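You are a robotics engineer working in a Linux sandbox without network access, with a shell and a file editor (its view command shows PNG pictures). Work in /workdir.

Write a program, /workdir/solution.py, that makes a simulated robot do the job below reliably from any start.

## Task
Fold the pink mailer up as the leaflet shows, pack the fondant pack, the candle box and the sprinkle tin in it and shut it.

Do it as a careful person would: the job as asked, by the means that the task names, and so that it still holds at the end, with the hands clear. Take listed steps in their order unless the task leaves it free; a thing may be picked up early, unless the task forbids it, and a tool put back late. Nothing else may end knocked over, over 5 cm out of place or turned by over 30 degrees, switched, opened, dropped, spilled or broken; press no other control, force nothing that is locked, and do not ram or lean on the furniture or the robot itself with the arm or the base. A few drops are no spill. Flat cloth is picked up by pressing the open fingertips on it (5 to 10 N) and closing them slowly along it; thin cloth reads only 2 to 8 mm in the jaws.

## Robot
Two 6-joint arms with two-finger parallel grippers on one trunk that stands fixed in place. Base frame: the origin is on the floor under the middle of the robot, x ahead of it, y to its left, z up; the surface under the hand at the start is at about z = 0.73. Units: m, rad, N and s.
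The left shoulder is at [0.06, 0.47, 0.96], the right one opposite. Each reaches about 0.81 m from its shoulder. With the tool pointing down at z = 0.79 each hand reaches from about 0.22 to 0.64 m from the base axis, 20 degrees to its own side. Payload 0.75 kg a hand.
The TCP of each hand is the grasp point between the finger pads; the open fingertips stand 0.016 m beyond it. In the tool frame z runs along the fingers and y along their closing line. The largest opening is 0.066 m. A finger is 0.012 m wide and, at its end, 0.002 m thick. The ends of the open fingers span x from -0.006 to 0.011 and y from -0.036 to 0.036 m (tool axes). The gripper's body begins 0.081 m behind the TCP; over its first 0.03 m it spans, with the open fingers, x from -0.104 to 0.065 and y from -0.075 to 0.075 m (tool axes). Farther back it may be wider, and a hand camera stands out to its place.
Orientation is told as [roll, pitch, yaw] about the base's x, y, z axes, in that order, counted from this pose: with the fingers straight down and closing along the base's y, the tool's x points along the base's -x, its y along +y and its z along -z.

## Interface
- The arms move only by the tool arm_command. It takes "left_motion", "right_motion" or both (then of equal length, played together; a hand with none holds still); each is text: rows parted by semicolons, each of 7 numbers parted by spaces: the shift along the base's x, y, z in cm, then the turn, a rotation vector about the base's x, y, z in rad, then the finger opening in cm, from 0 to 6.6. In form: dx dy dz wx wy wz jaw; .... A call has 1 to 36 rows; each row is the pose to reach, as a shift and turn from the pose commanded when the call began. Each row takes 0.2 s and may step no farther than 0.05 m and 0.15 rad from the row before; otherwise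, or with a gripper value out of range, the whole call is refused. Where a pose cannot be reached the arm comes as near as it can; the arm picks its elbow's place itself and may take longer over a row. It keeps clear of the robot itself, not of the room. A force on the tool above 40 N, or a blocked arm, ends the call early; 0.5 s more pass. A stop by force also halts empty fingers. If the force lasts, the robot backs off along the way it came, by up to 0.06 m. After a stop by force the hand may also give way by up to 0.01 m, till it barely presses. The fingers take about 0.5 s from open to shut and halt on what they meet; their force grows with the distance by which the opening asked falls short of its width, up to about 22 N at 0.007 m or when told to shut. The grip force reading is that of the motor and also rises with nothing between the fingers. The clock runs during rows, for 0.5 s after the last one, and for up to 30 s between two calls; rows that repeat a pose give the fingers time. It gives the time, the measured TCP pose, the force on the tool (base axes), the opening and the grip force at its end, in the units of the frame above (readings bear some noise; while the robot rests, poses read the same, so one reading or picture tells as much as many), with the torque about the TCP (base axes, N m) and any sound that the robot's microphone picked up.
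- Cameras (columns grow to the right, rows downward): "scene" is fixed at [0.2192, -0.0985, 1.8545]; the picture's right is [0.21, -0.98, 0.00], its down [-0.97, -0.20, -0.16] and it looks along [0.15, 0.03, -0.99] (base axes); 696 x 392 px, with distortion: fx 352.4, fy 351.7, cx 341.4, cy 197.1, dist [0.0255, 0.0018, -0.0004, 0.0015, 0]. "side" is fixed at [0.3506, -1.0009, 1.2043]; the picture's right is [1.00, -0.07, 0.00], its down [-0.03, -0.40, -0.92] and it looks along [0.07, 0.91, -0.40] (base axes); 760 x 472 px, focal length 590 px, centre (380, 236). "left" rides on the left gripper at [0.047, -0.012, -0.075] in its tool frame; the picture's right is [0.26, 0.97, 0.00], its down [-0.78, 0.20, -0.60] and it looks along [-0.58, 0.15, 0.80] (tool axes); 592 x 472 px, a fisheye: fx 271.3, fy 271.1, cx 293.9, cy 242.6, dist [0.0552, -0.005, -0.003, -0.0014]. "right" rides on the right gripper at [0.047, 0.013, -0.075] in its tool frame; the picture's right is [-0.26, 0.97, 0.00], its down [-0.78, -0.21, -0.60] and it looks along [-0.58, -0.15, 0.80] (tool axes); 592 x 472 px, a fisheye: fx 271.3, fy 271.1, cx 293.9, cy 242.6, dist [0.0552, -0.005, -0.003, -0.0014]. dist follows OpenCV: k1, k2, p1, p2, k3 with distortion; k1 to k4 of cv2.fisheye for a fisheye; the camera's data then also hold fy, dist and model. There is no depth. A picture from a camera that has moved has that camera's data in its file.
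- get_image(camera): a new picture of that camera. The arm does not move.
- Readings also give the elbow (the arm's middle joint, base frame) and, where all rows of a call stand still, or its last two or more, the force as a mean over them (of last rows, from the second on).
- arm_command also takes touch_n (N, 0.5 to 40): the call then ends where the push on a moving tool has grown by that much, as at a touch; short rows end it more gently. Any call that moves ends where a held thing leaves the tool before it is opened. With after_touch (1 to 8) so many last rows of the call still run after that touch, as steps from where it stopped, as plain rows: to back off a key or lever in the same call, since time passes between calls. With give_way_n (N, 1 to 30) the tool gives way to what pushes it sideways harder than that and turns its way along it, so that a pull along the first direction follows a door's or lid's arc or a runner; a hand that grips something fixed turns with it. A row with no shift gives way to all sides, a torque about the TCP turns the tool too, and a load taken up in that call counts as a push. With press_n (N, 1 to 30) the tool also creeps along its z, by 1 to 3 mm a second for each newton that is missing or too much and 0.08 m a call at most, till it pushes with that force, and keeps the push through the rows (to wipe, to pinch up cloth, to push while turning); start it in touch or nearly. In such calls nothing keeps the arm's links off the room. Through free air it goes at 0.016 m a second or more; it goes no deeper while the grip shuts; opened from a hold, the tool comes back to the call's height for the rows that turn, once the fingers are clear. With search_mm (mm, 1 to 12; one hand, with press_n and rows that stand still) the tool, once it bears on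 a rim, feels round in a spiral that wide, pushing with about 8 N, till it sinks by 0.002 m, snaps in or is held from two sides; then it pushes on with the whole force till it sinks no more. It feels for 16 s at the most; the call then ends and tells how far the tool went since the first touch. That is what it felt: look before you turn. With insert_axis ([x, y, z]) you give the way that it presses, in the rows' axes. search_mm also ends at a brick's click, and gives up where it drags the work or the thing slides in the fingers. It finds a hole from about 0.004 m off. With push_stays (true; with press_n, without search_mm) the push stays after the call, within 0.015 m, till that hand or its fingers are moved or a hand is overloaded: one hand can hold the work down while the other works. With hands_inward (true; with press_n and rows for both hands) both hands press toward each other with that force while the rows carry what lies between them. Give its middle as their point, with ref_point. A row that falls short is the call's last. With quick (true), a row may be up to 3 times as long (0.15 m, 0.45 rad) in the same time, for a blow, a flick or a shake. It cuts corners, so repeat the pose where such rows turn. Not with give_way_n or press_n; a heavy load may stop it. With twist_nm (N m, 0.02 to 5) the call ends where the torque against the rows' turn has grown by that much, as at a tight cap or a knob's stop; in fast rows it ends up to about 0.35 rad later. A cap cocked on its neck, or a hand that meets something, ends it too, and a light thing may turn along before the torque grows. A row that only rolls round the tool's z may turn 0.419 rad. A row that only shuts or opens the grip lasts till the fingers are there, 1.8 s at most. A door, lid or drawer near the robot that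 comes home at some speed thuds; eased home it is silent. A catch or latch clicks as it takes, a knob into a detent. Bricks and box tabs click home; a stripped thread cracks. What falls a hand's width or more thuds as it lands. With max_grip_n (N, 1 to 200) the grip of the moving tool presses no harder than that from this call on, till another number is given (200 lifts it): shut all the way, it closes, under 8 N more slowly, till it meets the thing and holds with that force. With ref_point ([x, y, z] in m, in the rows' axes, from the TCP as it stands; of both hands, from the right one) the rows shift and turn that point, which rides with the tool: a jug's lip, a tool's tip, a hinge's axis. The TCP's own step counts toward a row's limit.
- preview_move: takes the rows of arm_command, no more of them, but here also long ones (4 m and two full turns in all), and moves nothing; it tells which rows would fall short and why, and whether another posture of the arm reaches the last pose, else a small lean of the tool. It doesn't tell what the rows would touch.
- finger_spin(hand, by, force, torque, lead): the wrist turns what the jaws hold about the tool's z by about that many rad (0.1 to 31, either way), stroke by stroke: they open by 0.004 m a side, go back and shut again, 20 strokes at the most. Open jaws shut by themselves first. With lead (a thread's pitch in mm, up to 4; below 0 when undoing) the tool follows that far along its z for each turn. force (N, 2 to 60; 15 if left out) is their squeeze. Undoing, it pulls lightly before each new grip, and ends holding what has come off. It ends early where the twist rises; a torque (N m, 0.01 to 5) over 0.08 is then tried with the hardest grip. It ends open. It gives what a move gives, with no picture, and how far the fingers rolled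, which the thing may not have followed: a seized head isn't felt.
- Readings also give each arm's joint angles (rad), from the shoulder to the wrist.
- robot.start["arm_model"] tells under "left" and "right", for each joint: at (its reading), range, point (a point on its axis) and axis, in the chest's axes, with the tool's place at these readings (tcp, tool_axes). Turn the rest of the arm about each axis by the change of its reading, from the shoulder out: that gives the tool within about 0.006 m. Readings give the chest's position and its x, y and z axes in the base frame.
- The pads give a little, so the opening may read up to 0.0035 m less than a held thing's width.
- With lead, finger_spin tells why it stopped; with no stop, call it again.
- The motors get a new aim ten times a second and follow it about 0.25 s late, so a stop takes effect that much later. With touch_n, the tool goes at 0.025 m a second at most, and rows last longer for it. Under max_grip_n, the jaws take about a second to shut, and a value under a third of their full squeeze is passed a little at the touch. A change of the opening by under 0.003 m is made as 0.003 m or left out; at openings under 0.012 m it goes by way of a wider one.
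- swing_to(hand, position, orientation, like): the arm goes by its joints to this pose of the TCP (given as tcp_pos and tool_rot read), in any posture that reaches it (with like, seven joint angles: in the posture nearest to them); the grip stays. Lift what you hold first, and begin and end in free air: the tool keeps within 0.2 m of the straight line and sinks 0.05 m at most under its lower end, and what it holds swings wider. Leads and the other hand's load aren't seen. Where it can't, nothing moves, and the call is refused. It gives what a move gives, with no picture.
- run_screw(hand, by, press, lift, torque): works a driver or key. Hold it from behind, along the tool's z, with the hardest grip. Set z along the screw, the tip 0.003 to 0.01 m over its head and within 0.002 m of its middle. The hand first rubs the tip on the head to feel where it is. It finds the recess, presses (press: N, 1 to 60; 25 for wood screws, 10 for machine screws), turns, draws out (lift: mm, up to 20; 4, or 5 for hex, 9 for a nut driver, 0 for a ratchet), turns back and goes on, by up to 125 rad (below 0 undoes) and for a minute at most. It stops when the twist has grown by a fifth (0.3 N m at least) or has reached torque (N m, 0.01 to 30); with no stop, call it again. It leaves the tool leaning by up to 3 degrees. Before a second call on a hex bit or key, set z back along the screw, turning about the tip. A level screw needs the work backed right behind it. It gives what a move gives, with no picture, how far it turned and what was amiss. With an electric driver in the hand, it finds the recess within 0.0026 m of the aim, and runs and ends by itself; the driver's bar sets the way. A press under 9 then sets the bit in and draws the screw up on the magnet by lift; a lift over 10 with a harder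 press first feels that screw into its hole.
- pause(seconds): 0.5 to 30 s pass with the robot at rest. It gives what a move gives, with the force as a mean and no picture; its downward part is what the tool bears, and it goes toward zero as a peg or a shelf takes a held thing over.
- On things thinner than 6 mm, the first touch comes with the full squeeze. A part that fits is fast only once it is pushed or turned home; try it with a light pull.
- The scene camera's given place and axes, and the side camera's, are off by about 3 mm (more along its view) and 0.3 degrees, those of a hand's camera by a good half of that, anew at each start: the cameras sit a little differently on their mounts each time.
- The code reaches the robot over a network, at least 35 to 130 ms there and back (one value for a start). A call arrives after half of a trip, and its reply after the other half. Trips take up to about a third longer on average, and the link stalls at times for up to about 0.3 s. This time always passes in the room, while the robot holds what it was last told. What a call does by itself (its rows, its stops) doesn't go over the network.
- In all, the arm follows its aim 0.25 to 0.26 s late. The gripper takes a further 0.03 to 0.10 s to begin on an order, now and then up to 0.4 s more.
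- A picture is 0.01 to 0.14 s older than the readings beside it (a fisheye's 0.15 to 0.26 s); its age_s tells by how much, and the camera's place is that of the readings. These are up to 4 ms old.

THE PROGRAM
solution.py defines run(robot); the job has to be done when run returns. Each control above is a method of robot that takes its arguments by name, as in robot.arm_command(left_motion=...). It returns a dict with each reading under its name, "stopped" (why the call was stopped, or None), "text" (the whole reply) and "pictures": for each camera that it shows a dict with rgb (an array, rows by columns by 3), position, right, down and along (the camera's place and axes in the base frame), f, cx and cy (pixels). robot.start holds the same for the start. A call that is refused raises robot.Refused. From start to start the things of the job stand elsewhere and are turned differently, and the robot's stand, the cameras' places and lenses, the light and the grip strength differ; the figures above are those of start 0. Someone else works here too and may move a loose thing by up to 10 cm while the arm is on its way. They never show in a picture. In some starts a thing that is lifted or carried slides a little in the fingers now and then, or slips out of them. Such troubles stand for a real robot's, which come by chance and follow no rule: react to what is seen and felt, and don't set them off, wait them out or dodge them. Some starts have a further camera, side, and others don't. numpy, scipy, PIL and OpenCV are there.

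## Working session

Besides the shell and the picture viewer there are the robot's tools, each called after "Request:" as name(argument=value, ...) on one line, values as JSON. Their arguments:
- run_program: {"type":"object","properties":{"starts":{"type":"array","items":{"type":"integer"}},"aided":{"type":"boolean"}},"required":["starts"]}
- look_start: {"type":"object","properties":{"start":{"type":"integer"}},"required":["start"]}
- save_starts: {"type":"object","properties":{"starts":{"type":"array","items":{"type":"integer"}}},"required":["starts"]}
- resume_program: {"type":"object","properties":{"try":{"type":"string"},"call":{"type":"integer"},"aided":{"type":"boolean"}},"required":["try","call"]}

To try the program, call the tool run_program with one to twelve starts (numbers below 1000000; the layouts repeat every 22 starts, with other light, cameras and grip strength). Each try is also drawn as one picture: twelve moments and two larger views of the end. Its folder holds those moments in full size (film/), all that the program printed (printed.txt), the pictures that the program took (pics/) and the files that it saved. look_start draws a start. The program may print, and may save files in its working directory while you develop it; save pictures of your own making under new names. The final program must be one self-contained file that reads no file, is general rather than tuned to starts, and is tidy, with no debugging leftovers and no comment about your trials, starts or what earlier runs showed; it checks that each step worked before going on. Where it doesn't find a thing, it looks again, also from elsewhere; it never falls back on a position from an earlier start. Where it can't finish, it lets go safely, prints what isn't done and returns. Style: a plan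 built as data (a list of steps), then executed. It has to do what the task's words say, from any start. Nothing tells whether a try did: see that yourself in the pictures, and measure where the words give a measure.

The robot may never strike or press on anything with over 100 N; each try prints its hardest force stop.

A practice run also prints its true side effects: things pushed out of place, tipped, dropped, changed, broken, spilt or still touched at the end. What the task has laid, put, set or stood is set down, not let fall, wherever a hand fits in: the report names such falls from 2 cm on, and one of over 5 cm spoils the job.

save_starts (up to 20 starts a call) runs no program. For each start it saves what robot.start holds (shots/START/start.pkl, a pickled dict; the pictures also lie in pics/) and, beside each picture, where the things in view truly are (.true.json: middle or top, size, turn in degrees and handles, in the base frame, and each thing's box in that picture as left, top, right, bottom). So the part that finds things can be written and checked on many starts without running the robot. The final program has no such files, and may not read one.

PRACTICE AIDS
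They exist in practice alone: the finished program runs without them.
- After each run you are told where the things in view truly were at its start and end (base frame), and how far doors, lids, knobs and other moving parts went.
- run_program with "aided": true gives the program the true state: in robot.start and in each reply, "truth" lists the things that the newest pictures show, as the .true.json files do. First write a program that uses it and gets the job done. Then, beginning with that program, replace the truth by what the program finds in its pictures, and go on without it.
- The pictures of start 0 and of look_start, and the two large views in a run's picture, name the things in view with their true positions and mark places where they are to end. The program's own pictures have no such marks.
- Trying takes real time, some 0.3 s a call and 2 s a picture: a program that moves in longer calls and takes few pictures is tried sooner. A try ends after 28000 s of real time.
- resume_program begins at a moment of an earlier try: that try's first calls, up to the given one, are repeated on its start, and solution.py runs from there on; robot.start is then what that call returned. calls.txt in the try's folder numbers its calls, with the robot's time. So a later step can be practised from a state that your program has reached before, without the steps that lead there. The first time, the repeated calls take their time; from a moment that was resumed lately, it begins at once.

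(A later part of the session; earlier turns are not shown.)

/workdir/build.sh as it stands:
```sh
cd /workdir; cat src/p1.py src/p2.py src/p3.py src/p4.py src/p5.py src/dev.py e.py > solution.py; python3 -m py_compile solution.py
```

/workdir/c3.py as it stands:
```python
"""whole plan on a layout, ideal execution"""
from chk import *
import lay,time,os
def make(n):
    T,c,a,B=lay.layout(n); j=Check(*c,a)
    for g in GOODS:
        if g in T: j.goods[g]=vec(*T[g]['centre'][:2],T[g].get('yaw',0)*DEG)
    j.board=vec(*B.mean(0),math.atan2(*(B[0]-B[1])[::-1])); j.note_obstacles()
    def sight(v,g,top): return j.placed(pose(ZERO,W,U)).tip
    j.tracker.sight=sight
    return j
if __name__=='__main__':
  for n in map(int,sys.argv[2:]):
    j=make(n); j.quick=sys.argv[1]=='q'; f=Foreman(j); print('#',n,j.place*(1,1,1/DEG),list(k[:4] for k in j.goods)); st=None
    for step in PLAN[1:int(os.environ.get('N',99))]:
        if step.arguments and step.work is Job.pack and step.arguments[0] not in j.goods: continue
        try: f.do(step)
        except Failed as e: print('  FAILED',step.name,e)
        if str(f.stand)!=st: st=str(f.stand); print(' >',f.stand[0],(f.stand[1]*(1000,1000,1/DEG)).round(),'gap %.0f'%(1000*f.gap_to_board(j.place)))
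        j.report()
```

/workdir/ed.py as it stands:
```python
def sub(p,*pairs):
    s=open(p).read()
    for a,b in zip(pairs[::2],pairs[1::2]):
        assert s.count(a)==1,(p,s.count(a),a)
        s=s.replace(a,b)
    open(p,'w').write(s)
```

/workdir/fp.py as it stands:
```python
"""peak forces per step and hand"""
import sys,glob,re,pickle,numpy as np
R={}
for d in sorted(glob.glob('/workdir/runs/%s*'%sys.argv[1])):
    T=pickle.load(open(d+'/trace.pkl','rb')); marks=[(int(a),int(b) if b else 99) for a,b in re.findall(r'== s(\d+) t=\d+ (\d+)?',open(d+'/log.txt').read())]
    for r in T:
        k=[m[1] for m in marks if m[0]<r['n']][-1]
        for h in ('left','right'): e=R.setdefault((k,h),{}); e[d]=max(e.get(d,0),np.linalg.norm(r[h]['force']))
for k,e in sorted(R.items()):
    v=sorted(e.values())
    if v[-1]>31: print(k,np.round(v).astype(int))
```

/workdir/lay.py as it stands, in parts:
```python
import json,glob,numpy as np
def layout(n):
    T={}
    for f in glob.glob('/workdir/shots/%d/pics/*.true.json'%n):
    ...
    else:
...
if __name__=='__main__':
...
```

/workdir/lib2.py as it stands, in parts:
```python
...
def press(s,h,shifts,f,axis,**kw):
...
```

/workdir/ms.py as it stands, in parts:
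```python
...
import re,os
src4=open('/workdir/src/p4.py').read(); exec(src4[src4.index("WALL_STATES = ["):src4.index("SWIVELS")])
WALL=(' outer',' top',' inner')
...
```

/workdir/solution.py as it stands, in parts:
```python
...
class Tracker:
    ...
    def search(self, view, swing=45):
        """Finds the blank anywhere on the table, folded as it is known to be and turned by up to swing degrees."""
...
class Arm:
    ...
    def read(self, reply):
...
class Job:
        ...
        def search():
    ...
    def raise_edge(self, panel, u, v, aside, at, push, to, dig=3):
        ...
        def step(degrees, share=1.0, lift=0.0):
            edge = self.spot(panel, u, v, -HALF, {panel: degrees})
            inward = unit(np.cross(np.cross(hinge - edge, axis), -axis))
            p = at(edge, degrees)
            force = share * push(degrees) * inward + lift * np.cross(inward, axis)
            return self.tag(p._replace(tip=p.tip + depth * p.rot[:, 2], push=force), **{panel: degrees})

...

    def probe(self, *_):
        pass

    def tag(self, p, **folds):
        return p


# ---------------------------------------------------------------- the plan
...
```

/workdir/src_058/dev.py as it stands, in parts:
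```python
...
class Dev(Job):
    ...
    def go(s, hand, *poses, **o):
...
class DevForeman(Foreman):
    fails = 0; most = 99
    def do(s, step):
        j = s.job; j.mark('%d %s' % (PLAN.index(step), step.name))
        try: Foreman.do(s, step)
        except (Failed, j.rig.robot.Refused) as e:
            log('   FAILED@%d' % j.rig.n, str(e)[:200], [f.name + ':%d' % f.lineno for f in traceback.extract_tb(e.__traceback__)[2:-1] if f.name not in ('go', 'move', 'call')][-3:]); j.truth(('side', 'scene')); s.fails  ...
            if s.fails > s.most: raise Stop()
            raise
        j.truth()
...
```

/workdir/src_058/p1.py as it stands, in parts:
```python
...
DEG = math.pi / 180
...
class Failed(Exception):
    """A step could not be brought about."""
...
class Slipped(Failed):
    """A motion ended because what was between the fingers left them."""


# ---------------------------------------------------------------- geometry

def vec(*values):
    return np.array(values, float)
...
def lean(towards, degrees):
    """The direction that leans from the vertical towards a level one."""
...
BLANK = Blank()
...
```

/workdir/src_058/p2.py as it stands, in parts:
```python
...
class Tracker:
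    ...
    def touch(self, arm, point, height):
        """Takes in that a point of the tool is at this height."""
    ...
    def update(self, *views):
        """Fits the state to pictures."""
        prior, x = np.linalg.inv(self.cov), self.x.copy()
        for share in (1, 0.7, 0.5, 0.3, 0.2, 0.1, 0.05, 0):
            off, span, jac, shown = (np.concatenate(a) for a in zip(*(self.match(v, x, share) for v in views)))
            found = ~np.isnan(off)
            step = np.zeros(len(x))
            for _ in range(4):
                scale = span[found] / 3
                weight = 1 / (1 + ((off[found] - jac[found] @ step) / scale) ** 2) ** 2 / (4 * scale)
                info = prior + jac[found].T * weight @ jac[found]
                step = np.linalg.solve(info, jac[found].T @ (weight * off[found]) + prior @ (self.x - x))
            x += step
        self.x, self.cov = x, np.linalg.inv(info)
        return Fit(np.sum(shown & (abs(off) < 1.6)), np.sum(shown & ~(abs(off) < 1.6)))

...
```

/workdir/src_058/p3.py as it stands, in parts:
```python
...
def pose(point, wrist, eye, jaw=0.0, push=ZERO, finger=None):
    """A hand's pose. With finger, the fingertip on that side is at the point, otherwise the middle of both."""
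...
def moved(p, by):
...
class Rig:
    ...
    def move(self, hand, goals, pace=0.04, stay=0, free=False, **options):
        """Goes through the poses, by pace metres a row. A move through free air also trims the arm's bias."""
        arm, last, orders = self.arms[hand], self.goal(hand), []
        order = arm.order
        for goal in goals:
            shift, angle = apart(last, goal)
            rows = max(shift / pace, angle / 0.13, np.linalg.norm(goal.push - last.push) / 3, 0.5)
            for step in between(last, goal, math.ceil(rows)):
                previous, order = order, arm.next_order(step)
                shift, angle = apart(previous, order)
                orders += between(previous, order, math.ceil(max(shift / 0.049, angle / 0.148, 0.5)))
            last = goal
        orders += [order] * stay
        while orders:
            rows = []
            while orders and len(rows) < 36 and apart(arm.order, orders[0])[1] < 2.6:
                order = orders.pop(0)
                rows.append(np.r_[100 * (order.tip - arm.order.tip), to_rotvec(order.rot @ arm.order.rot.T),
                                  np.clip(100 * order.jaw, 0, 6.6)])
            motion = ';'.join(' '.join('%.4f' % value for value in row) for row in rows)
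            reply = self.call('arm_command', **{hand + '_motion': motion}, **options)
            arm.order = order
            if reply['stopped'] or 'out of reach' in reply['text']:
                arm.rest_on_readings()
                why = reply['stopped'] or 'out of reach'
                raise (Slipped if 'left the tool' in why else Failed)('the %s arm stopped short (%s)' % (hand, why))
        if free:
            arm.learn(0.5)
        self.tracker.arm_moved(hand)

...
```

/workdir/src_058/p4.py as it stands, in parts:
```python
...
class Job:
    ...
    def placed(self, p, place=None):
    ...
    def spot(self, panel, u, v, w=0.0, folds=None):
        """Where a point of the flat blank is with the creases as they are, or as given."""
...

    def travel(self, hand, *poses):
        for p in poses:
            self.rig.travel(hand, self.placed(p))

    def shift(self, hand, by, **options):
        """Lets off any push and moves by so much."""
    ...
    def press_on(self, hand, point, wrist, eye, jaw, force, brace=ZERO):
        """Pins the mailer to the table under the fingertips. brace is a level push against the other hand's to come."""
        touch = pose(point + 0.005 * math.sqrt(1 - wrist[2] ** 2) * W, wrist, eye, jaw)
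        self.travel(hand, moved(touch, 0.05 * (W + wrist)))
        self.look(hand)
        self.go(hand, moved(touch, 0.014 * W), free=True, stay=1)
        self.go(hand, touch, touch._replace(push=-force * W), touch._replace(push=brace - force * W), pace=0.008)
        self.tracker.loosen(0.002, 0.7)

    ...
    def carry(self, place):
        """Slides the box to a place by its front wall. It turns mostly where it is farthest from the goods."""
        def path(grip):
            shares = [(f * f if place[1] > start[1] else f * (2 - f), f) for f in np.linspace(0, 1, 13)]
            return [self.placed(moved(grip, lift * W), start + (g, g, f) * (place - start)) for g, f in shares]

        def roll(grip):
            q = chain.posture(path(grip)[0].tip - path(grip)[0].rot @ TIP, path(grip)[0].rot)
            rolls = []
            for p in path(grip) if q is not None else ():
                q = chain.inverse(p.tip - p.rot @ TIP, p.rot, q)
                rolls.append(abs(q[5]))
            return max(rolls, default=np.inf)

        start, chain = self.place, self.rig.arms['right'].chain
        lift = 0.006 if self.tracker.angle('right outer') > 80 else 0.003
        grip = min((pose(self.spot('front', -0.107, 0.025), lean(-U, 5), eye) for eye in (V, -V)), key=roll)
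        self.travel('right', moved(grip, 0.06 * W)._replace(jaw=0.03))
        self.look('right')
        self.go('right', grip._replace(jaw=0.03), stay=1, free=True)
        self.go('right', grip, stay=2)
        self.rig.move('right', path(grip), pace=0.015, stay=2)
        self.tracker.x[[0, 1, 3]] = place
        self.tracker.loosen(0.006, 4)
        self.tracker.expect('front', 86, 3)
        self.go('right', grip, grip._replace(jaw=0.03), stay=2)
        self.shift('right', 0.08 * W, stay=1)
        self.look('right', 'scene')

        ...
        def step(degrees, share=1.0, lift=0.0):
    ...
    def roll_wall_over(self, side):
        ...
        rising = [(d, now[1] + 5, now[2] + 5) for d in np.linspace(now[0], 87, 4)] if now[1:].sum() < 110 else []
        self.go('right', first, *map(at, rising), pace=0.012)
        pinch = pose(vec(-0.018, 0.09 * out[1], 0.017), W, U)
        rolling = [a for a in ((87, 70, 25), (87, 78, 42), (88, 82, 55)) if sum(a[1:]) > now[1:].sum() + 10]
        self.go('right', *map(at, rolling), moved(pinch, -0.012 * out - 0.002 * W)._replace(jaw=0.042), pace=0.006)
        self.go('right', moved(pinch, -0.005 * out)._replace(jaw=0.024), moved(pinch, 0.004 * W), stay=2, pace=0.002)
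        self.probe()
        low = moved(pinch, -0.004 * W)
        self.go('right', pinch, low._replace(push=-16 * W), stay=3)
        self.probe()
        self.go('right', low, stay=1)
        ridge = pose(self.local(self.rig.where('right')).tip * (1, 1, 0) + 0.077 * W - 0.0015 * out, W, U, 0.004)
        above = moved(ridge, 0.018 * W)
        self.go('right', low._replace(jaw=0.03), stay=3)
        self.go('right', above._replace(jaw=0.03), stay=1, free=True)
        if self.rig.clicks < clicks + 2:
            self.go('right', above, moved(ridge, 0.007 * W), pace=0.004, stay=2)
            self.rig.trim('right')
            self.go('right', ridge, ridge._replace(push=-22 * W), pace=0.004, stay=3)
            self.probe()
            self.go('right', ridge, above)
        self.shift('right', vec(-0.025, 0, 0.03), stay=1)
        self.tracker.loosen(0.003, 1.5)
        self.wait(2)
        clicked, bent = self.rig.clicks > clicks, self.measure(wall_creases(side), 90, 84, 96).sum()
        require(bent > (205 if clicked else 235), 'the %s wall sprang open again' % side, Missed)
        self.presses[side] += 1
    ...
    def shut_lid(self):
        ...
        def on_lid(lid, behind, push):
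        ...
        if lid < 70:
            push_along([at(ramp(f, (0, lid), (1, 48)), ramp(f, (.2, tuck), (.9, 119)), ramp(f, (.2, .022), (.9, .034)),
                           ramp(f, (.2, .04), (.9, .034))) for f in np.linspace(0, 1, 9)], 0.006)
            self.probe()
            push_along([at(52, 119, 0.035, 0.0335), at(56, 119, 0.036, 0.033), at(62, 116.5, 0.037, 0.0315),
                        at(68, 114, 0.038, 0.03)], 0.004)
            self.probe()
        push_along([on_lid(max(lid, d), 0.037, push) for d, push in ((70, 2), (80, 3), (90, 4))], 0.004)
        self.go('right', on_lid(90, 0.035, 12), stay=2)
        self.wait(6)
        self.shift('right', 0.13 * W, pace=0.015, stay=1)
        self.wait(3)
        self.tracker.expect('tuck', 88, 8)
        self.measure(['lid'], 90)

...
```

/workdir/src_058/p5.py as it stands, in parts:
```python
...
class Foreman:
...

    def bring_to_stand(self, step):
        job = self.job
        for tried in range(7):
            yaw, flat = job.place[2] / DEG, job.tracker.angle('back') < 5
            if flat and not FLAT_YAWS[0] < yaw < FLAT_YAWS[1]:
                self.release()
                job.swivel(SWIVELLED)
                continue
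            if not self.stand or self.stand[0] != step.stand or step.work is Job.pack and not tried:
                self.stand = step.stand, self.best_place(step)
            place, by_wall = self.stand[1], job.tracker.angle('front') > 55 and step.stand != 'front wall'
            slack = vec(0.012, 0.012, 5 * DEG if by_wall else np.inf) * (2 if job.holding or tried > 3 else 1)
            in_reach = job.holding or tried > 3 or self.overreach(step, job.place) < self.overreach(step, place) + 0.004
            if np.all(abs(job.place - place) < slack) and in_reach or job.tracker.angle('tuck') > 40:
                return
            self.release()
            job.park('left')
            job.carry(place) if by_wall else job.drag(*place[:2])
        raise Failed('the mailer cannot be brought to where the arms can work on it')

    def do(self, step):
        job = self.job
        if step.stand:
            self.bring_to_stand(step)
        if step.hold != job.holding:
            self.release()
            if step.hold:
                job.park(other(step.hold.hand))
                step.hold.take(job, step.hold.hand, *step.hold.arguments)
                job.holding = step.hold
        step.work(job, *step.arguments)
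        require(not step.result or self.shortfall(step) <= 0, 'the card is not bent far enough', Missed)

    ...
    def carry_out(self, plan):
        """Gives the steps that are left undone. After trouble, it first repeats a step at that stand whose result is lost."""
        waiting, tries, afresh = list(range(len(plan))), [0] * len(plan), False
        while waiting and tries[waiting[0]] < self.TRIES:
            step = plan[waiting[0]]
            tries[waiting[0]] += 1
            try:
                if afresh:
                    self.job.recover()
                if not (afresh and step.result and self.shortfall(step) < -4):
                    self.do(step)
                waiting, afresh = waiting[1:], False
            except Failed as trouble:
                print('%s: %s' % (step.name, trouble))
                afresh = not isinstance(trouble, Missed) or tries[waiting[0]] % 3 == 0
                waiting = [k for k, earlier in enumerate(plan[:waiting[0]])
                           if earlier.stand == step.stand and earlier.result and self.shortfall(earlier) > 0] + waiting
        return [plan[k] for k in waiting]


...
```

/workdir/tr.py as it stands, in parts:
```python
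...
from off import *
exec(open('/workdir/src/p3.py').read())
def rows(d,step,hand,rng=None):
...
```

```bash
cd /workdir && export OMP_NUM_THREADS=1; python3 tr.py 058_start7 23 right | tail -9 | cut -c1-130; python3 tr.py 058_start8 23 right | tail -8| cut -c1-130; python3 tr.py 058_start12 23 right | tail -7| cut -c1-130; for s in 7 8 13 10; do python3 tr.py 058_start$s 23 left | grep "\-14\.\]" | cut -c1-130; done; python3 sm.py 058_start0 21 21 | cut -c1-300;  python3 sm.py 058_start20 21 21 | cut -c1-300; python3 sm.py 058_start 3 3 | grep -o "^#.*\|m@[0-9]* front [0-9/-]*" | tr '\n' ' ' | sed 's/m@[0-9]* front//g; s/058_start//g'; python3 sm.py 058_start 1 1 | grep -o "^#.*\|m@[0-9]* back [0-9/-]*" | tr '\n' ' ' | sed 's/m@[0-9]* back//g; s/058_start//g'
```

```text
  612 [ -15. -326.  202.] err [ 1.4 -0.3  2.2] push [0. 0. 0.] F [ 0. -1. -3.] gap 66
  617 [ 83. -27. 222.] err [-0.7  2.7 -1.9] push [0. 0. 0.] F [-15. -10.  -3.] gap 60
  619 [ 49. -29. 187.] err [-0.6  1.2 -0.4] push [0. 0. 0.] F [14. 10. -1.] gap 60
  620 [-21. -31. 125.] err [-4.2 -1.4  0.1] push [0. 0. 0.] F [-1. -1.  1.] gap 38
  622 [-27. -28. 103.] err [1.8 1.8 6.4] push [0. 0. 0.] F [-0.  0.  8.] gap 39
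  624 [-52. -28.  80.] err [-0.9  2.3  3.1] push [ 0.  0. -4.] F [1. 2. 5.] gap 66
  625 [-54. -30.  78.] err [-0.9 -0.4  1.4] push [  0.   0. -12.] F [3. 1. 4.] gap 66
  628 [-55. -27. 210.] err [-1.7  3.   3.9] push [0. 0. 0.] F [ 1. -1. -6.] gap 66
  629 [-54. -26. 211.] err [-1.5  3.5  4.7] push [0. 0. 0.] F [ 1.  1. -4.] gap 66
  568 [ 49. -30. 185.] err [-1.2 -0.1 -1. ] push [0. 0. 0.] F [-5. -4. -3.] gap 60
  569 [ 50. -30. 187.] err [-0.9  0.3  0.8] push [0. 0. 0.] F [-12.  -7.  -1.] gap 60
  570 [-16. -27. 128.] err [-1.2  3.3  2.1] push [0. 0. 0.] F [3. 5. 3.] gap 37
  572 [-27. -26. 101.] err [0.1 3.8 3. ] push [0. 0. 0.] F [-1.  1.  8.] gap 38
  574 [-49. -29.  77.] err [ 1.3  1.  -0.3] push [ 0.  0. -4.] F [2. 1. 6.] gap 66
  575 [-51. -31.  75.] err [ 0.7 -0.7 -2.5] push [  0.   0. -12.] F [3. 0. 6.] gap 66
  578 [-54. -29. 206.] err [-1.7  0.6 -1.4] push [0. 0. 0.] F [ 1. -0. -5.] gap 66
  579 [-54. -29. 207.] err [-1.6  1.2 -0.5] push [0. 0. 0.] F [ 2.  0. -5.] gap 66
  545 [ 79. -29. 224.] err [-2.1  1.2 -0.1] push [0. 0. 0.] F [-14.  -9.  -2.] gap 59
  547 [ 48. -30. 186.] err [-0.3  0.   0.3] push [0. 0. 0.] F [13.  9. -1.] gap 59
  548 [-19. -31. 127.] err [-2.2 -1.3  2.5] push [0. 0. 0.] F [2. 3. 2.] gap 37
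  550 [-31. -31.  97.] err [-1.7 -0.6  0.1] push [0. 0. 0.] F [-0.  1.  7.] gap 40
  552 [-51. -33.  73.] err [ 0.1 -3.1 -2.8] push [ 0.  0. -4.] F [3. 1. 5.] gap 66
  553 [-53. -34.  72.] err [ 0.4 -4.  -4.3] push [  0.   0. -12.] F [3. 1. 4.] gap 66
  556 [-56. -31. 207.] err [-2.3 -1.1  0.5] push [0. 0. 0.] F [-0.  1. -6.] gap 66
  603 [-21.  85.  80.] err [ 1.  -3.9  1.1] push [  0.   0. -14.] F [-5.  2. 20.] gap 44
  609 [-23.  86.  81.] err [-1.4 -6.4  1.5] push [  0.   0. -14.] F [-3. -1. 19.] gap 44
  615 [-23.  90.  81.] err [-0.6 -5.   2.2] push [  0.   0. -14.] F [-0.  0. 19.] gap 44
  620 [-22.  90.  82.] err [ 0.  -4.7  2.7] push [  0.   0. -14.] F [-0. -0.  1.] gap 44
  563 [-20.  87.  83.] err [ 1.5 -2.1  3.9] push [  0.   0. -14.] F [-2.  7. 24.] gap 43
  565 [-20.  88.  82.] err [ 1.5 -2.1  3.9] push [  0.   0. -14.] F [-2.  5. 24.] gap 44
  573 [-20.  87.  82.] err [ 2.2 -2.4  2.7] push [  0.   0. -14.] F [-1.  2. 20.] gap 44
  579 [-20.  87.  81.] err [ 2.1 -3.9  1.9] push [  0.   0. -14.] F [-6.  4. 21.] gap 44
  585 [-17.  92.  80.] err [5.  0.1 0.9] push [  0.   0. -14.] F [-3.  4. 22.] gap 44
  587 [-16.  93.  79.] err [5.4 0.1 0.9] push [  0.   0. -14.] F [-2.  4. 21.] gap 44
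  590 [-23.  86.  83.] err [-0.4 -2.6  4.1] push [  0.   0. -14.] F [-3.  1. 19.] gap 44
  596 [-25.  85.  82.] err [-2.7 -5.5  3.2] push [  0.   0. -14.] F [-3. -1. 19.] gap 44
  602 [-20.  93.  82.] err [ 2.3 -1.   2.8] push [  0.   0. -14.] F [-1.  2. 21.] gap 44
  608 [-19.  92.  81.] err [ 3.  -1.1  2.7] push [  0.   0. -14.] F [-0.  2. 19.] gap 44
# 058_start0
21 s510: W lid=-3 tuck=79 lw=158; m@520 lw 81/85; FAILED@520 the card is not bent far enough []; T lw=85; 
21 s522: W lw=169; m@532 lw 101/101; T lw=101;
# 058_start20
21 s546: W lid=-3 tuck=79 lw=162; m@556 lw 73/96; FAILED@556 the card is not bent far enough []; T lw=96; 
21 s558: look l@560 83/43 lw 73/96; W lw=171; m@568 lw 94/102; T lw=102;
# 0  9/8  45/44 # 1  5/4  44/44 # 10  7/5  42/41 # 12  41/41 # 13  7/6  43/42 # 16  33/32 # 19  8/8  43/43 # 20  5/4  44/44 # 21  41/41 # 6  5/5  45/44 # 7  29/28  43/43 # 8  6/6  44/44 # 0  22/23 # 1  22/23 # 10  25/26 # 12  25/26 # 13  25/26 # 16  25/26 # 19  7/7  25/25 # 20  25/26 # 21  23/24 # 6  10/9  20/19 # 7  25/26 # 8  25/25 
```

```bash
cd /workdir && export OMP_NUM_THREADS=1; python3 - <<'E'
from tr import *
for d,rng in (('runs/058_start7',(621,628)),('runs/058_start7',(640,652)),('runs/058_start12',(549,556))):
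    for n,p,e,push,f,gap in rows(d,23,'right',rng): print(n,p.round(1),e.round(1),push.round(),f.round(1),round(gap))
    print()
E
sed -n '622,628p' runs/058_start7/calls.txt; python3 pk.py 058_start7 620 640
```

```text
622 [-26.9 -28.1 103.3] [1.8 1.8 6.4] [0. 0. 0.] [-0.   0.1  7.8] 39
624 [-51.8 -27.6  79.7] [-0.9  2.3  3.1] [ 0.  0. -4.] [1.5 2.2 5. ] 66
625 [-53.8 -30.3  78. ] [-0.9 -0.4  1.4] [  0.   0. -12.] [2.6 1.2 4.2] 66
626 [-54.5 -30.9  77.3] [-1.6 -1.   0.7] [  0.   0. -12.] [2.1 2.3 3.7] 66
628 [-54.7 -26.9 210.5] [-1.7  3.   3.9] [0. 0. 0.] [ 0.9 -0.7 -5.6] 66

641 [-50.3 -28.2 102.7] [-0.8  1.7  1.4] [0. 0. 0.] [-0.   1.2  3.1] 66
642 [-47.1 -28.8 103.7] [2.4 1.1 2.4] [0. 0. 0.] [-4.9 -8.1  1. ] 66
643 [-50.2 -32.1 100.4] [-0.7 -2.2 -0.9] [0. 0. 0.] [0.6 1.  2. ] 66
644 [-48.9 -31.5 101.5] [ 0.6 -1.6  0.2] [0. 0. 0.] [-2.5 -6.3 -0.1] 66
645 [-48.9 -31.3 101.6] [ 0.6 -1.4  0.3] [0. 0. 0.] [-2.3 -6.   0.2] 66
646 [-53.  -32.9  75. ] [-0.6 -3.  -0.1] [ 0.  0. -4.] [3.5 0.5 6. ] 66
647 [-55.8 -35.1  72.3] [-1.4 -5.2 -2.7] [  0.   0. -12.] [4.7 4.8 0.8] 66
648 [-56.2 -35.3  72.3] [-1.8 -5.4 -2.7] [  0.   0. -12.] [3.6 4.2 2.2] 66
650 [-55.7 -28.1 208.2] [-1.3  1.8  3.2] [0. 0. 0.] [-0.7  0.5 -4.8] 66
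651 [-55.1 -27.6 209.2] [-0.7  2.3  4.1] [0. 0. 0.] [-0.5  1.4 -4.8] 66

550 [-30.7 -30.6  96.6] [-1.7 -0.6  0.1] [0. 0. 0.] [-0.2  0.7  6.8] 40
552 [-51.2 -33.1  73.5] [ 0.1 -3.1 -2.8] [ 0.  0. -4.] [2.8 1.  5.1] 66
553 [-52.9 -34.1  72.1] [ 0.4 -4.  -4.3] [  0.   0. -12.] [3.3 0.7 3.8] 66
554 [-53.1 -34.2  72.2] [ 0.2 -4.2 -4.2] [  0.   0. -12.] [4.3 0.8 4. ] 66
556 [-55.5 -31.1 206.9] [-2.3 -1.1  0.5] [0. 0. 0.] [-0.2  1.3 -5.7] 66

622 1253.7 s arm_command
623 1253.8 s get_image
624 1257.2 s arm_command
625 1258.7 s arm_command
626 1265.3 s pause
627 1265.3 s get_image
628 1268.8 s arm_command
621si 623si 627si 630si 631sc 632le 633ri 634sc 635le 636ri 637si 638sc 640ri
```

```bash
cd /workdir && python3 - <<'E'
from ed import sub
sub('src/p1.py','''    """A motion ended because what was between the fingers left them."""
''','''    """A motion ended because what was between the fingers left them."""


class Overloaded(Failed):
    """A motion ended because the force on the hand passed the robot's limit."""
''')
sub('src/p3.py','''                raise (Slipped if 'left the tool' in why else Failed)('the %s arm stopped short (%s)' % (hand, why))
''','''                kind = Slipped if 'left the tool' in why else Overloaded if 'force' in why else Failed
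                raise kind('the %s arm stopped short (%s)' % (hand, why))
''')
sub('src/p2.py','''            x += step
        self.x, self.cov = x''','''            x += step
            x[BLANK.index['lid']] = min(x[BLANK.index['lid']], 92 * DEG)
        self.x, self.cov = x''')
sub('src/p4.py','''    def travel(self, hand, *poses):
        for p in poses:
            self.rig.travel(hand, self.placed(p))
''','''    def press(self, hand, *poses, **options):
        """Goes through poses that push hard, and again less hard if that is too much for the robot."""
        for share in (1, 0.85, 0.7):
            with suppress(Overloaded):
                return self.go(hand, *(p._replace(push=share * p.push) for p in poses), **options)
        raise Failed('the %s hand meets too much force' % hand)

    def travel(self, hand, p):
        self.rig.travel(hand, self.placed(p))
''',
'''        self.go(hand, touch, touch._replace(push=-force * W),''','''        self.press(hand, touch, touch._replace(push=-force * W),''',
'''        self.go('right', pinch, low._replace(push=-16 * W), stay=3)''','''        self.press('right', pinch, low._replace(push=-16 * W), stay=3)''',
'''            self.go('right', ridge, ridge._replace(push=-22 * W),''','''            self.press('right', ridge, ridge._replace(push=-22 * W),''',
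'''on_lid(90, 0.035, 12)''','''on_lid(90, 0.037, 10)''',
'''            return [self.placed(moved(grip, lift * W), start + (g, g, f) * (place - start)) for g, f in shares]
''','''            return [self.placed(moved(grip, lift * W + f * squaring), start + (g, g, f) * (place - start)) for g, f in shares]
''',
'''        grip = min((pose(self.spot('front', -0.107, 0.025), lean(-U, 5), eye) for eye in (V, -V)), key=roll)
''','''        point = self.spot('front', -0.107, 0.025)
        squaring = self.spot('front', -0.107, 0.025, 0, {'front': 86}) - point      # the grip sets the wall upright
        grip = min((pose(point, lean(-U, 5), eye) for eye in (V, -V)), key=roll)
''',
'''        self.go('right', grip, grip._replace(jaw=0.03), stay=2)
        self.shift('right', 0.08 * W, stay=1)''','''        self.go('right', moved(grip, squaring), moved(grip, squaring)._replace(jaw=0.03), stay=2)
        self.shift('right', 0.08 * W, stay=1)''')
sub('src/p5.py','''    def bring_to_stand(self, step):
        job = self.job
''','''    def bring_to_stand(self, step, within):
        job = self.job
''','''vec(0.012, 0.012, 5 * DEG if by_wall else np.inf) * (2 if job.holding or tried > 3 else 1)''','''vec(within, within, 5 * DEG if by_wall else np.inf) * (2 if job.holding or tried > 2 else 1)''',
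'''            in_reach = job.holding or tried > 3 or''','''            in_reach = job.holding or tried > 2 or''',
'''    def do(self, step):
        job = self.job
        if step.stand:
            self.bring_to_stand(step)
''','''    def do(self, step, afresh=False):
        job = self.job
        if step.stand:
            self.bring_to_stand(step, 0.008 if afresh else 0.012)
''','''                    self.do(step)
''','''                    self.do(step, afresh)
''')
sub('src/dev.py','''    def do(s, step):''','''    def do(s, step, *a):''','Foreman.do(s, step)','Foreman.do(s, step, *a)')
E
grep -n "self.travel(" src/p4.py | grep -c "" ; grep -n "self.travel(.*), .*(" src/p4.py | head; export OMP_NUM_THREADS=1; python3 sm.py 058_start 5 20 | grep -o "^#.*\|carry [^;]*; T ([^)]*)" | tr '\n' ' ' | sed 's/carry//g; s/#/\n#/g; s/; T//g' | head -6
```

```text
14
574:        self.travel('right', moved(first, -ramp(now.sum(), (160, 0.025), (240, 0.08)) * first.rot[:, 2]))

# 058_start0  [ 400 -270 1.] (.406 -.267 11)  [ 400 -270 35.] (.397 -.271 35)  [ 360 -210 193.] (.362 -.206 194)  [ 335 -110 28.] (.338 -.105 -79)  [ 335 -175 353.] (.338 -.173 -7) 
# 058_start1  [ 400 -270 1.] (.400 -.265 10)  [ 400 -270 35.] (.390 -.274 35)  [ 360 -210 193.] (.359 -.209 193)  [ 335 -110 28.] (.336 -.106 -81)  [ 335 -175 353.] (.336 -.174 -6) 
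# 058_start10  [ 400 -270 35.] (.391 -.273 35)  [ 360 -210 193.] (.359 -.205 194)  [ 335 -110 28.] (.335 -.105 -80)  [ 335 -175 353.] (.340 -.169 -7) 
# 058_start12  [ 400 -270 1.] (.398 -.271 10)  [ 400 -270 35.] (.389 -.275 34)  [ 360 -210 193.] (.357 -.213 192)  [ 335 -110 28.] (.334 -.107 -81)  [ 335 -175 353.] (.337 -.174 -7) 
# 058_start13  [ 400 -270 35.] (.396 -.271 35)  [ 360 -210 193.] (.364 -.204 194)  [ 325 -135 28.] (.324 -.132 -79)  [ 360 -310 35.] (.366 -.306 -9)  [ 335 -110 28.] (.338 -.110 -79)  [ 335 -175 353.] (.338 -.177 -6) 
```

```bash
cd /workdir && cat > final.py <<'E'
"""builds the final solution.py from src/p1..p5, without the development hooks"""
import re,py_compile,sys
s=''.join(open('/workdir/src/p%d.py'%k).read() for k in range(1,6))
s=s.replace('''
    def probe(self, *_):
        pass

    def tag(self, p, **folds):
        return p
''','')
s=re.sub(r'^.*# DEV\n|^ *self\.probe\(\w*\)\n','',s,flags=re.M)
while 'self.tag(' in s:
    i=s.index('self.tag('); j=i+9; depth=0; cut=None
    while depth>=0:
        depth+=(s[j] in '([{')-(s[j] in ')]}')
        if depth==0 and s[j]==',' and cut is None: cut=j
        j+=1
    s=s[:i]+s[i+9:cut]+s[j:]
assert not re.search(r'probe\(|\btag\b|DEV',s)
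out=sys.argv[1] if len(sys.argv)>1 else '/workdir/solution.py'
open(out,'w').write(s); py_compile.compile(out,doraise=True); print(len(s.splitlines()),'lines, longest',max(map(len,s.splitlines())))
E
python3 final.py /tmp/final.py; python3 -m pyflakes /tmp/final.py 2>&1 | head; bash build.sh; export OMP_NUM_THREADS=1; python3 c3.py q 19 2>&1 | cut -c1-120 | grep -v table
```

```text
1761 lines, longest 143
python3.13: No module named pyflakes
# 19 [  0.33  -0.33 -10.  ] ['cand', 'fond', 'spri']
 > back wall [ 337. -270.  -10.] gap 33
 > front wall [ 382. -275.  -10.] gap 12
   press:82 l LIMIT1 5
   release:95 l LIMIT1 5
 > right ears [ 400. -270.   10.] gap 31
 > right wall [ 400. -270.   35.] gap 85
 > left side [ 360. -210.  193.] gap 107
 > packing [ 335. -110.  280.] gap 38
 > packing [ 360. -310.  350.] gap 139
 > packing [ 335. -110.  280.] gap 38
 > lid [ 335. -175.  353.] gap 66
```

Request:
run_program(starts=[112,113,114,115,119,121,124,125,126,127,128,129], aided=true)

```text
start 112: the program ran to its end; ended at 1215 s after 585 calls; force stops 0; side effects: none; picture: runs/059_start112/film.png
truly, at the start (base frame, m): pink mailer middle [0.278, -0.087, 0.731], turned -104.0 degrees; fondant pack middle [0.436, 0.239, 0.746], turned -142.0 degrees; pink mailer inside top [0.282, -0.088, 0.733], turned -104.0 degrees; candle box middle [0.498, 0.173, 0.746], turned -133.0 degrees; sprinkle tin middle [0.375, 0.305, 0.746], turned -137.0 degrees; goods board middle [0.436, 0.239, 0.734], turned -137.0 degrees; pink mailer left inner wall middle [0.33, 0.116, 0.731], turned to 0.0 degrees (shut 90.0, open 0.0); pink mailer left wall top middle [0.321, 0.078, 0.731], turned to 0.0 degrees (shut 90.0, open 0.0); pink mailer left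 outer wall middle [0.311, 0.039, 0.731], turned to -0.0 degrees (shut 90.0, open 0.0); pink mailer front wall middle [0.186, -0.063, 0.731], turned to 0.0 degrees (shut 90.0, open 0.0); pink mailer back wall middle [0.371, -0.111, 0.731], turned to -0.0 degrees (shut 90.0, open 0.0); pink mailer left front ear middle [0.216, 0.049, 0.731], turned to -0.0 degrees (shut 90.0, open 0.0); pink mailer left back ear middle [0.399, 0.003, 0.731], turned to 0.0 degrees (shut 90.0, open 0.0); pink mailer right outer wall middle [0.246, -0.213, 0.731], turned to -0.0 degrees (shut 90.0, open 0.0); pink mailer right front ear middle [0.158, -0.176, 0.731], turned to -0.0 degrees (shut 90.0, open 0.0); pink mailer right back ear middle [0.341, -0.223, 0.731], turned to 0.0 degrees (shut 90.0, open 0.0)
truly, at the end (base frame, m): pink mailer middle [0.336, -0.174, 0.731], turned -97.0 degrees; goods board middle [0.438, 0.239, 0.734], turned -137.0 degrees; pink mailer right wall top middle [0.324, -0.264, 0.804], turned to 93.0 degrees (shut 90.0, open 0.0); pink mailer right outer wall middle [0.324, -0.267, 0.768], turned to 89.6 degrees (shut 90.0, open 0.0); pink mailer right inner wall middle [0.325, -0.26, 0.768], turned to 86.4 degrees (shut 90.0, open 0.0); pink mailer right lid wing middle [0.327, -0.253, 0.775], turned to 95.4 degrees (shut 90.0, open 0.0); pink mailer left wall top middle [0.347, -0.085, 0.805], turned to 81.7 degrees (shut 90.0, open 0.0); pink mailer left outer wall middle [0.348, -0.081, 0.768], turned to 89.7 degrees (shut 90.0, open 0.0); pink mailer lid middle [0.336, -0.174, 0.802], turned to 91.1 degrees (shut 90.0, open 0.0); pink mailer left inner wall middle [0.347, -0.088, 0.77], turned to 97.7 degrees (shut 90.0, open 0.0); pink mailer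 tuck flap middle [0.28, -0.167, 0.767], turned to 88.6 degrees (shut 90.0, open 0.0); pink mailer front wall middle [0.277, -0.166, 0.768], turned to 89.3 degrees (shut 90.0, open 0.0); pink mailer back wall middle [0.394, -0.182, 0.768], turned to 91.0 degrees (shut 90.0, open 0.0)
truly, parts that move: pink mailer left inner wall turns from 90 (shut) to 0 (open) degrees: 0 at the start, 0 to 109.8 on the way, 97.7 at the end; pink mailer left wall top turns from 90 (shut) to 0 (open) degrees: 0 at the start, -0.3 to 98.2 on the way, 81.7 at the end; pink mailer left outer wall turns from 90 (shut) to 0 (open) degrees: -0 at the start, -0.2 to 90.4 on the way, 89.7 at the end; pink mailer front wall turns from 90 (shut) to 0 (open) degrees: 0 at the start, 0 to 143.6 on the way, 89.3 at the end; pink mailer back wall turns from 90 (shut) to 0 (open) degrees: -0 at the start, -0 to 137.7 on the way, 91 at the end; pink mailer left front ear turns from 90 (shut) to 0 (open) degrees: -0 at the start, -15.1 to 164.8 on the way, 90 at the end; pink mailer left back ear turns from 90 (shut) to 0 (open) degrees: 0 at the start, -4.6 to 153 on the way, 90 at the end; pink mailer right outer wall turns from 90 (shut) to 0 (open) degrees: -0 at the start, -0.1 to 90.4 on the way, 89.6 at the end

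start 113: the program ran to its end; ended at 1254 s after 599 calls; force stops 0; side effects: none; picture: runs/059_start113/film.png
truly, at the start (base frame, m): pink mailer middle [0.361, -0.303, 0.731], turned -83.0 degrees; fondant pack middle [0.397, 0.067, 0.746], turned -99.0 degrees; pink mailer inside top [0.365, -0.303, 0.733], turned -83.0 degrees; candle box middle [0.486, 0.06, 0.746], turned -90.0 degrees; sprinkle tin middle [0.307, 0.074, 0.746], turned -94.0 degrees; pink mailer back wall middle [0.456, -0.291, 0.731], turned to -0.0 degrees (shut 90.0, open 0.0); pink mailer front wall middle [0.266, -0.315, 0.731], turned to 0.0 degrees (shut 90.0, open 0.0); pink mailer right outer wall middle [0.377, -0.432, 0.731], turned to -0.0 degrees (shut 90.0, open 0.0); pink mailer right back ear middle [0.469, -0.407, 0.731], turned to 0.0 degrees (shut 90.0, open 0.0); pink mailer right front ear middle [0.282, -0.431, 0.731], turned to -0.0 degrees (shut 90.0, open 0.0); pink mailer right wall top middle [0.382, -0.472, 0.731], turned to 0.0 degrees (shut 90.0, open 0.0); pink mailer left outer wall middle [0.344, -0.174, 0.731], turned to -0.0 degrees (shut 90.0, open 0.0); pink mailer left back ear middle [0.439, -0.176, 0.731], turned to 0.0 degrees (shut 90.0, open 0.0); pink mailer left front ear middle [0.252, -0.2, 0.731], turned to -0.0 degrees (shut 90.0, open 0.0); pink mailer lid middle [0.549, -0.279, 0.731], turned to -0.0 degrees (shut 90.0, open 0.0); pink mailer right inner wall middle [0.387, -0.511, 0.731], turned to 0.0 degrees (shut 90.0, open 0.0)
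truly, at the end (base frame, m): pink mailer middle [0.329, -0.178, 0.731], turned -99.0 degrees; pink mailer right wall top middle [0.315, -0.267, 0.804], turned to 93.1 degrees (shut 90.0, open 0.0); goods board middle [0.397, 0.067, 0.734], turned -94.0 degrees; pink mailer right outer wall middle [0.314, -0.271, 0.768], turned to 89.6 degrees (shut 90.0, open 0.0); pink mailer right inner wall middle [0.315, -0.264, 0.768], turned to 86.4 degrees (shut 90.0, open 0.0); pink mailer right lid wing middle [0.318, -0.256, 0.775], turned to 97.7 degrees (shut 90.0, open 0.0); pink mailer left wall top middle [0.342, -0.089, 0.805], turned to 81.3 degrees (shut 90.0, open 0.0); pink mailer left outer wall middle [0.343, -0.086, 0.768], turned to 89.7 degrees (shut 90.0, open 0.0); pink mailer left inner wall middle [0.342, -0.093, 0.77], turned to 98.0 degrees (shut 90.0, open 0.0); pink mailer lid middle [0.329, -0.178, 0.802], turned to 91.1 degrees (shut 90.0, open 0.0); pink mailer tuck flap middle [0.273, -0.17, 0.767], turned to 88.6 degrees (shut 90.0, open 0.0); pink mailer front wall middle [0.27, -0.169, 0.768], turned to 89.3 degrees (shut 90.0, open 0.0); pink mailer back wall middle [0.386, -0.187, 0.768], turned to 91.0 degrees (shut 90.0, open 0.0)
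truly, parts that move: pink mailer back wall turns from 90 (shut) to 0 (open) degrees: -0 at the start, -0 to 138.7 on the way, 91 at the end; pink mailer front wall turns from 90 (shut) to 0 (open) degrees: 0 at the start, 0 to 143.7 on the way, 89.3 at the end; pink mailer right outer wall turns from 90 (shut) to 0 (open) degrees: -0 at the start, -0 to 90.4 on the way, 89.6 at the end; pink mailer right back ear turns from 90 (shut) to 0 (open) degrees: 0 at the start, -0.8 to 153.5 on the way, 90 at the end; pink mailer right front ear turns from 90 (shut) to 0 (open) degrees: -0 at the start, -15.8 to 156.8 on the way, 89.5 at the end; pink mailer right wall top turns from 90 (shut) to 0 (open) degrees: 0 at the start, -1.2 to 95 on the way, 93.1 at the end; pink mailer left outer wall turns from 90 (shut) to 0 (open) degrees: -0 at the start, -0.4 to 90.4 on the way, 89.7 at the end; pink mailer left back ear turns from 90 (shut) to 0 (open) degrees: 0 at the start, -6.1 to 152.2 on the way, 90.1 at the end
lift the front wall: the card is not bent far enough

start 114: the program ran to its end; ended at 1690 s after 742 calls; force stops 0; side effects: none; picture: runs/059_start114/film.png
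truly, at the start (base frame, m): pink mailer middle [0.371, -0.265, 0.731], turned -89.0 degrees; fondant pack middle [0.588, 0.151, 0.746], turned 8.0 degrees; pink mailer inside top [0.375, -0.265, 0.733], turned -89.0 degrees; candle box middle [0.568, 0.239, 0.746], turned 17.0 degrees; sprinkle tin middle [0.609, 0.063, 0.746], turned 13.0 degrees; pink mailer back wall middle [0.467, -0.263, 0.731], turned to 0.0 degrees (shut 90.0, open 0.0); pink mailer right back ear middle [0.468, -0.379, 0.731], turned to 0.0 degrees (shut 90.0, open 0.0); pink mailer right outer wall middle [0.374, -0.395, 0.731], turned to 0.0 degrees (shut 90.0, open 0.0); pink mailer lid middle [0.561, -0.261, 0.731], turned to 0.0 degrees (shut 90.0, open 0.0); pink mailer front wall middle [0.276, -0.267, 0.731], turned to -0.0 degrees (shut 90.0, open 0.0); pink mailer left back ear middle [0.463, -0.147, 0.731], turned to 0.0 degrees (shut 90.0, open 0.0); pink mailer right wall top middle [0.375, -0.435, 0.731], turned to 0.0 degrees (shut 90.0, open 0.0); pink mailer right lid wing middle [0.563, -0.37, 0.731], turned to 0.0 degrees (shut 90.0, open 0.0); pink mailer left outer wall middle [0.369, -0.135, 0.731], turned to -0.0 degrees (shut 90.0, open 0.0); pink mailer right front ear middle [0.28, -0.383, 0.731], turned to 0.0 degrees (shut 90.0, open 0.0); goods board middle [0.588, 0.151, 0.734], turned 13.0 degrees
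truly, at the end (base frame, m): pink mailer middle [0.302, -0.16, 0.731], turned -83.0 degrees; fondant pack middle [0.323, -0.193, 0.741], turned 7.0 degrees; pink mailer inside top [0.306, -0.159, 0.733], turned -83.0 degrees; candle box middle [0.308, -0.13, 0.741], turned 8.0 degrees; sprinkle tin middle [0.323, -0.165, 0.758], turned 42.0 degrees; pink mailer right lid wing middle [0.375, -0.261, 0.862], turned to -1.1 degrees (shut 90.0, open 0.0); pink mailer right wall top middle [0.313, -0.249, 0.804], turned to 93.1 degrees (shut 90.0, open 0.0); pink mailer left lid wing middle [0.325, -0.062, 0.862], turned to 62.9 degrees (shut 90.0, open 0.0); pink mailer right front ear middle [0.281, -0.253, 0.767], turned to 89.9 degrees (shut 90.0, open 0.0); pink mailer right outer wall middle [0.314, -0.253, 0.768], turned to 89.7 degrees (shut 90.0, open 0.0); pink mailer right inner wall middle [0.313, -0.246, 0.768], turned to 86.3 degrees (shut 90.0, open 0.0); pink mailer left wall top middle [0.291, -0.07, 0.805], turned to 84.0 degrees (shut 90.0, open 0.0); pink mailer left outer wall middle [0.291, -0.067, 0.768], turned to 89.7 degrees (shut 90.0, open 0.0); pink mailer left back ear middle [0.323, -0.066, 0.767], turned to 89.5 degrees (shut 90.0, open 0.0); pink mailer left inner wall middle [0.292, -0.074, 0.769], turned to 95.4 degrees (shut 90.0, open 0.0); pink mailer tuck flap middle [0.329, -0.157, 0.926], turned to 78.8 degrees (shut 90.0, open 0.0)
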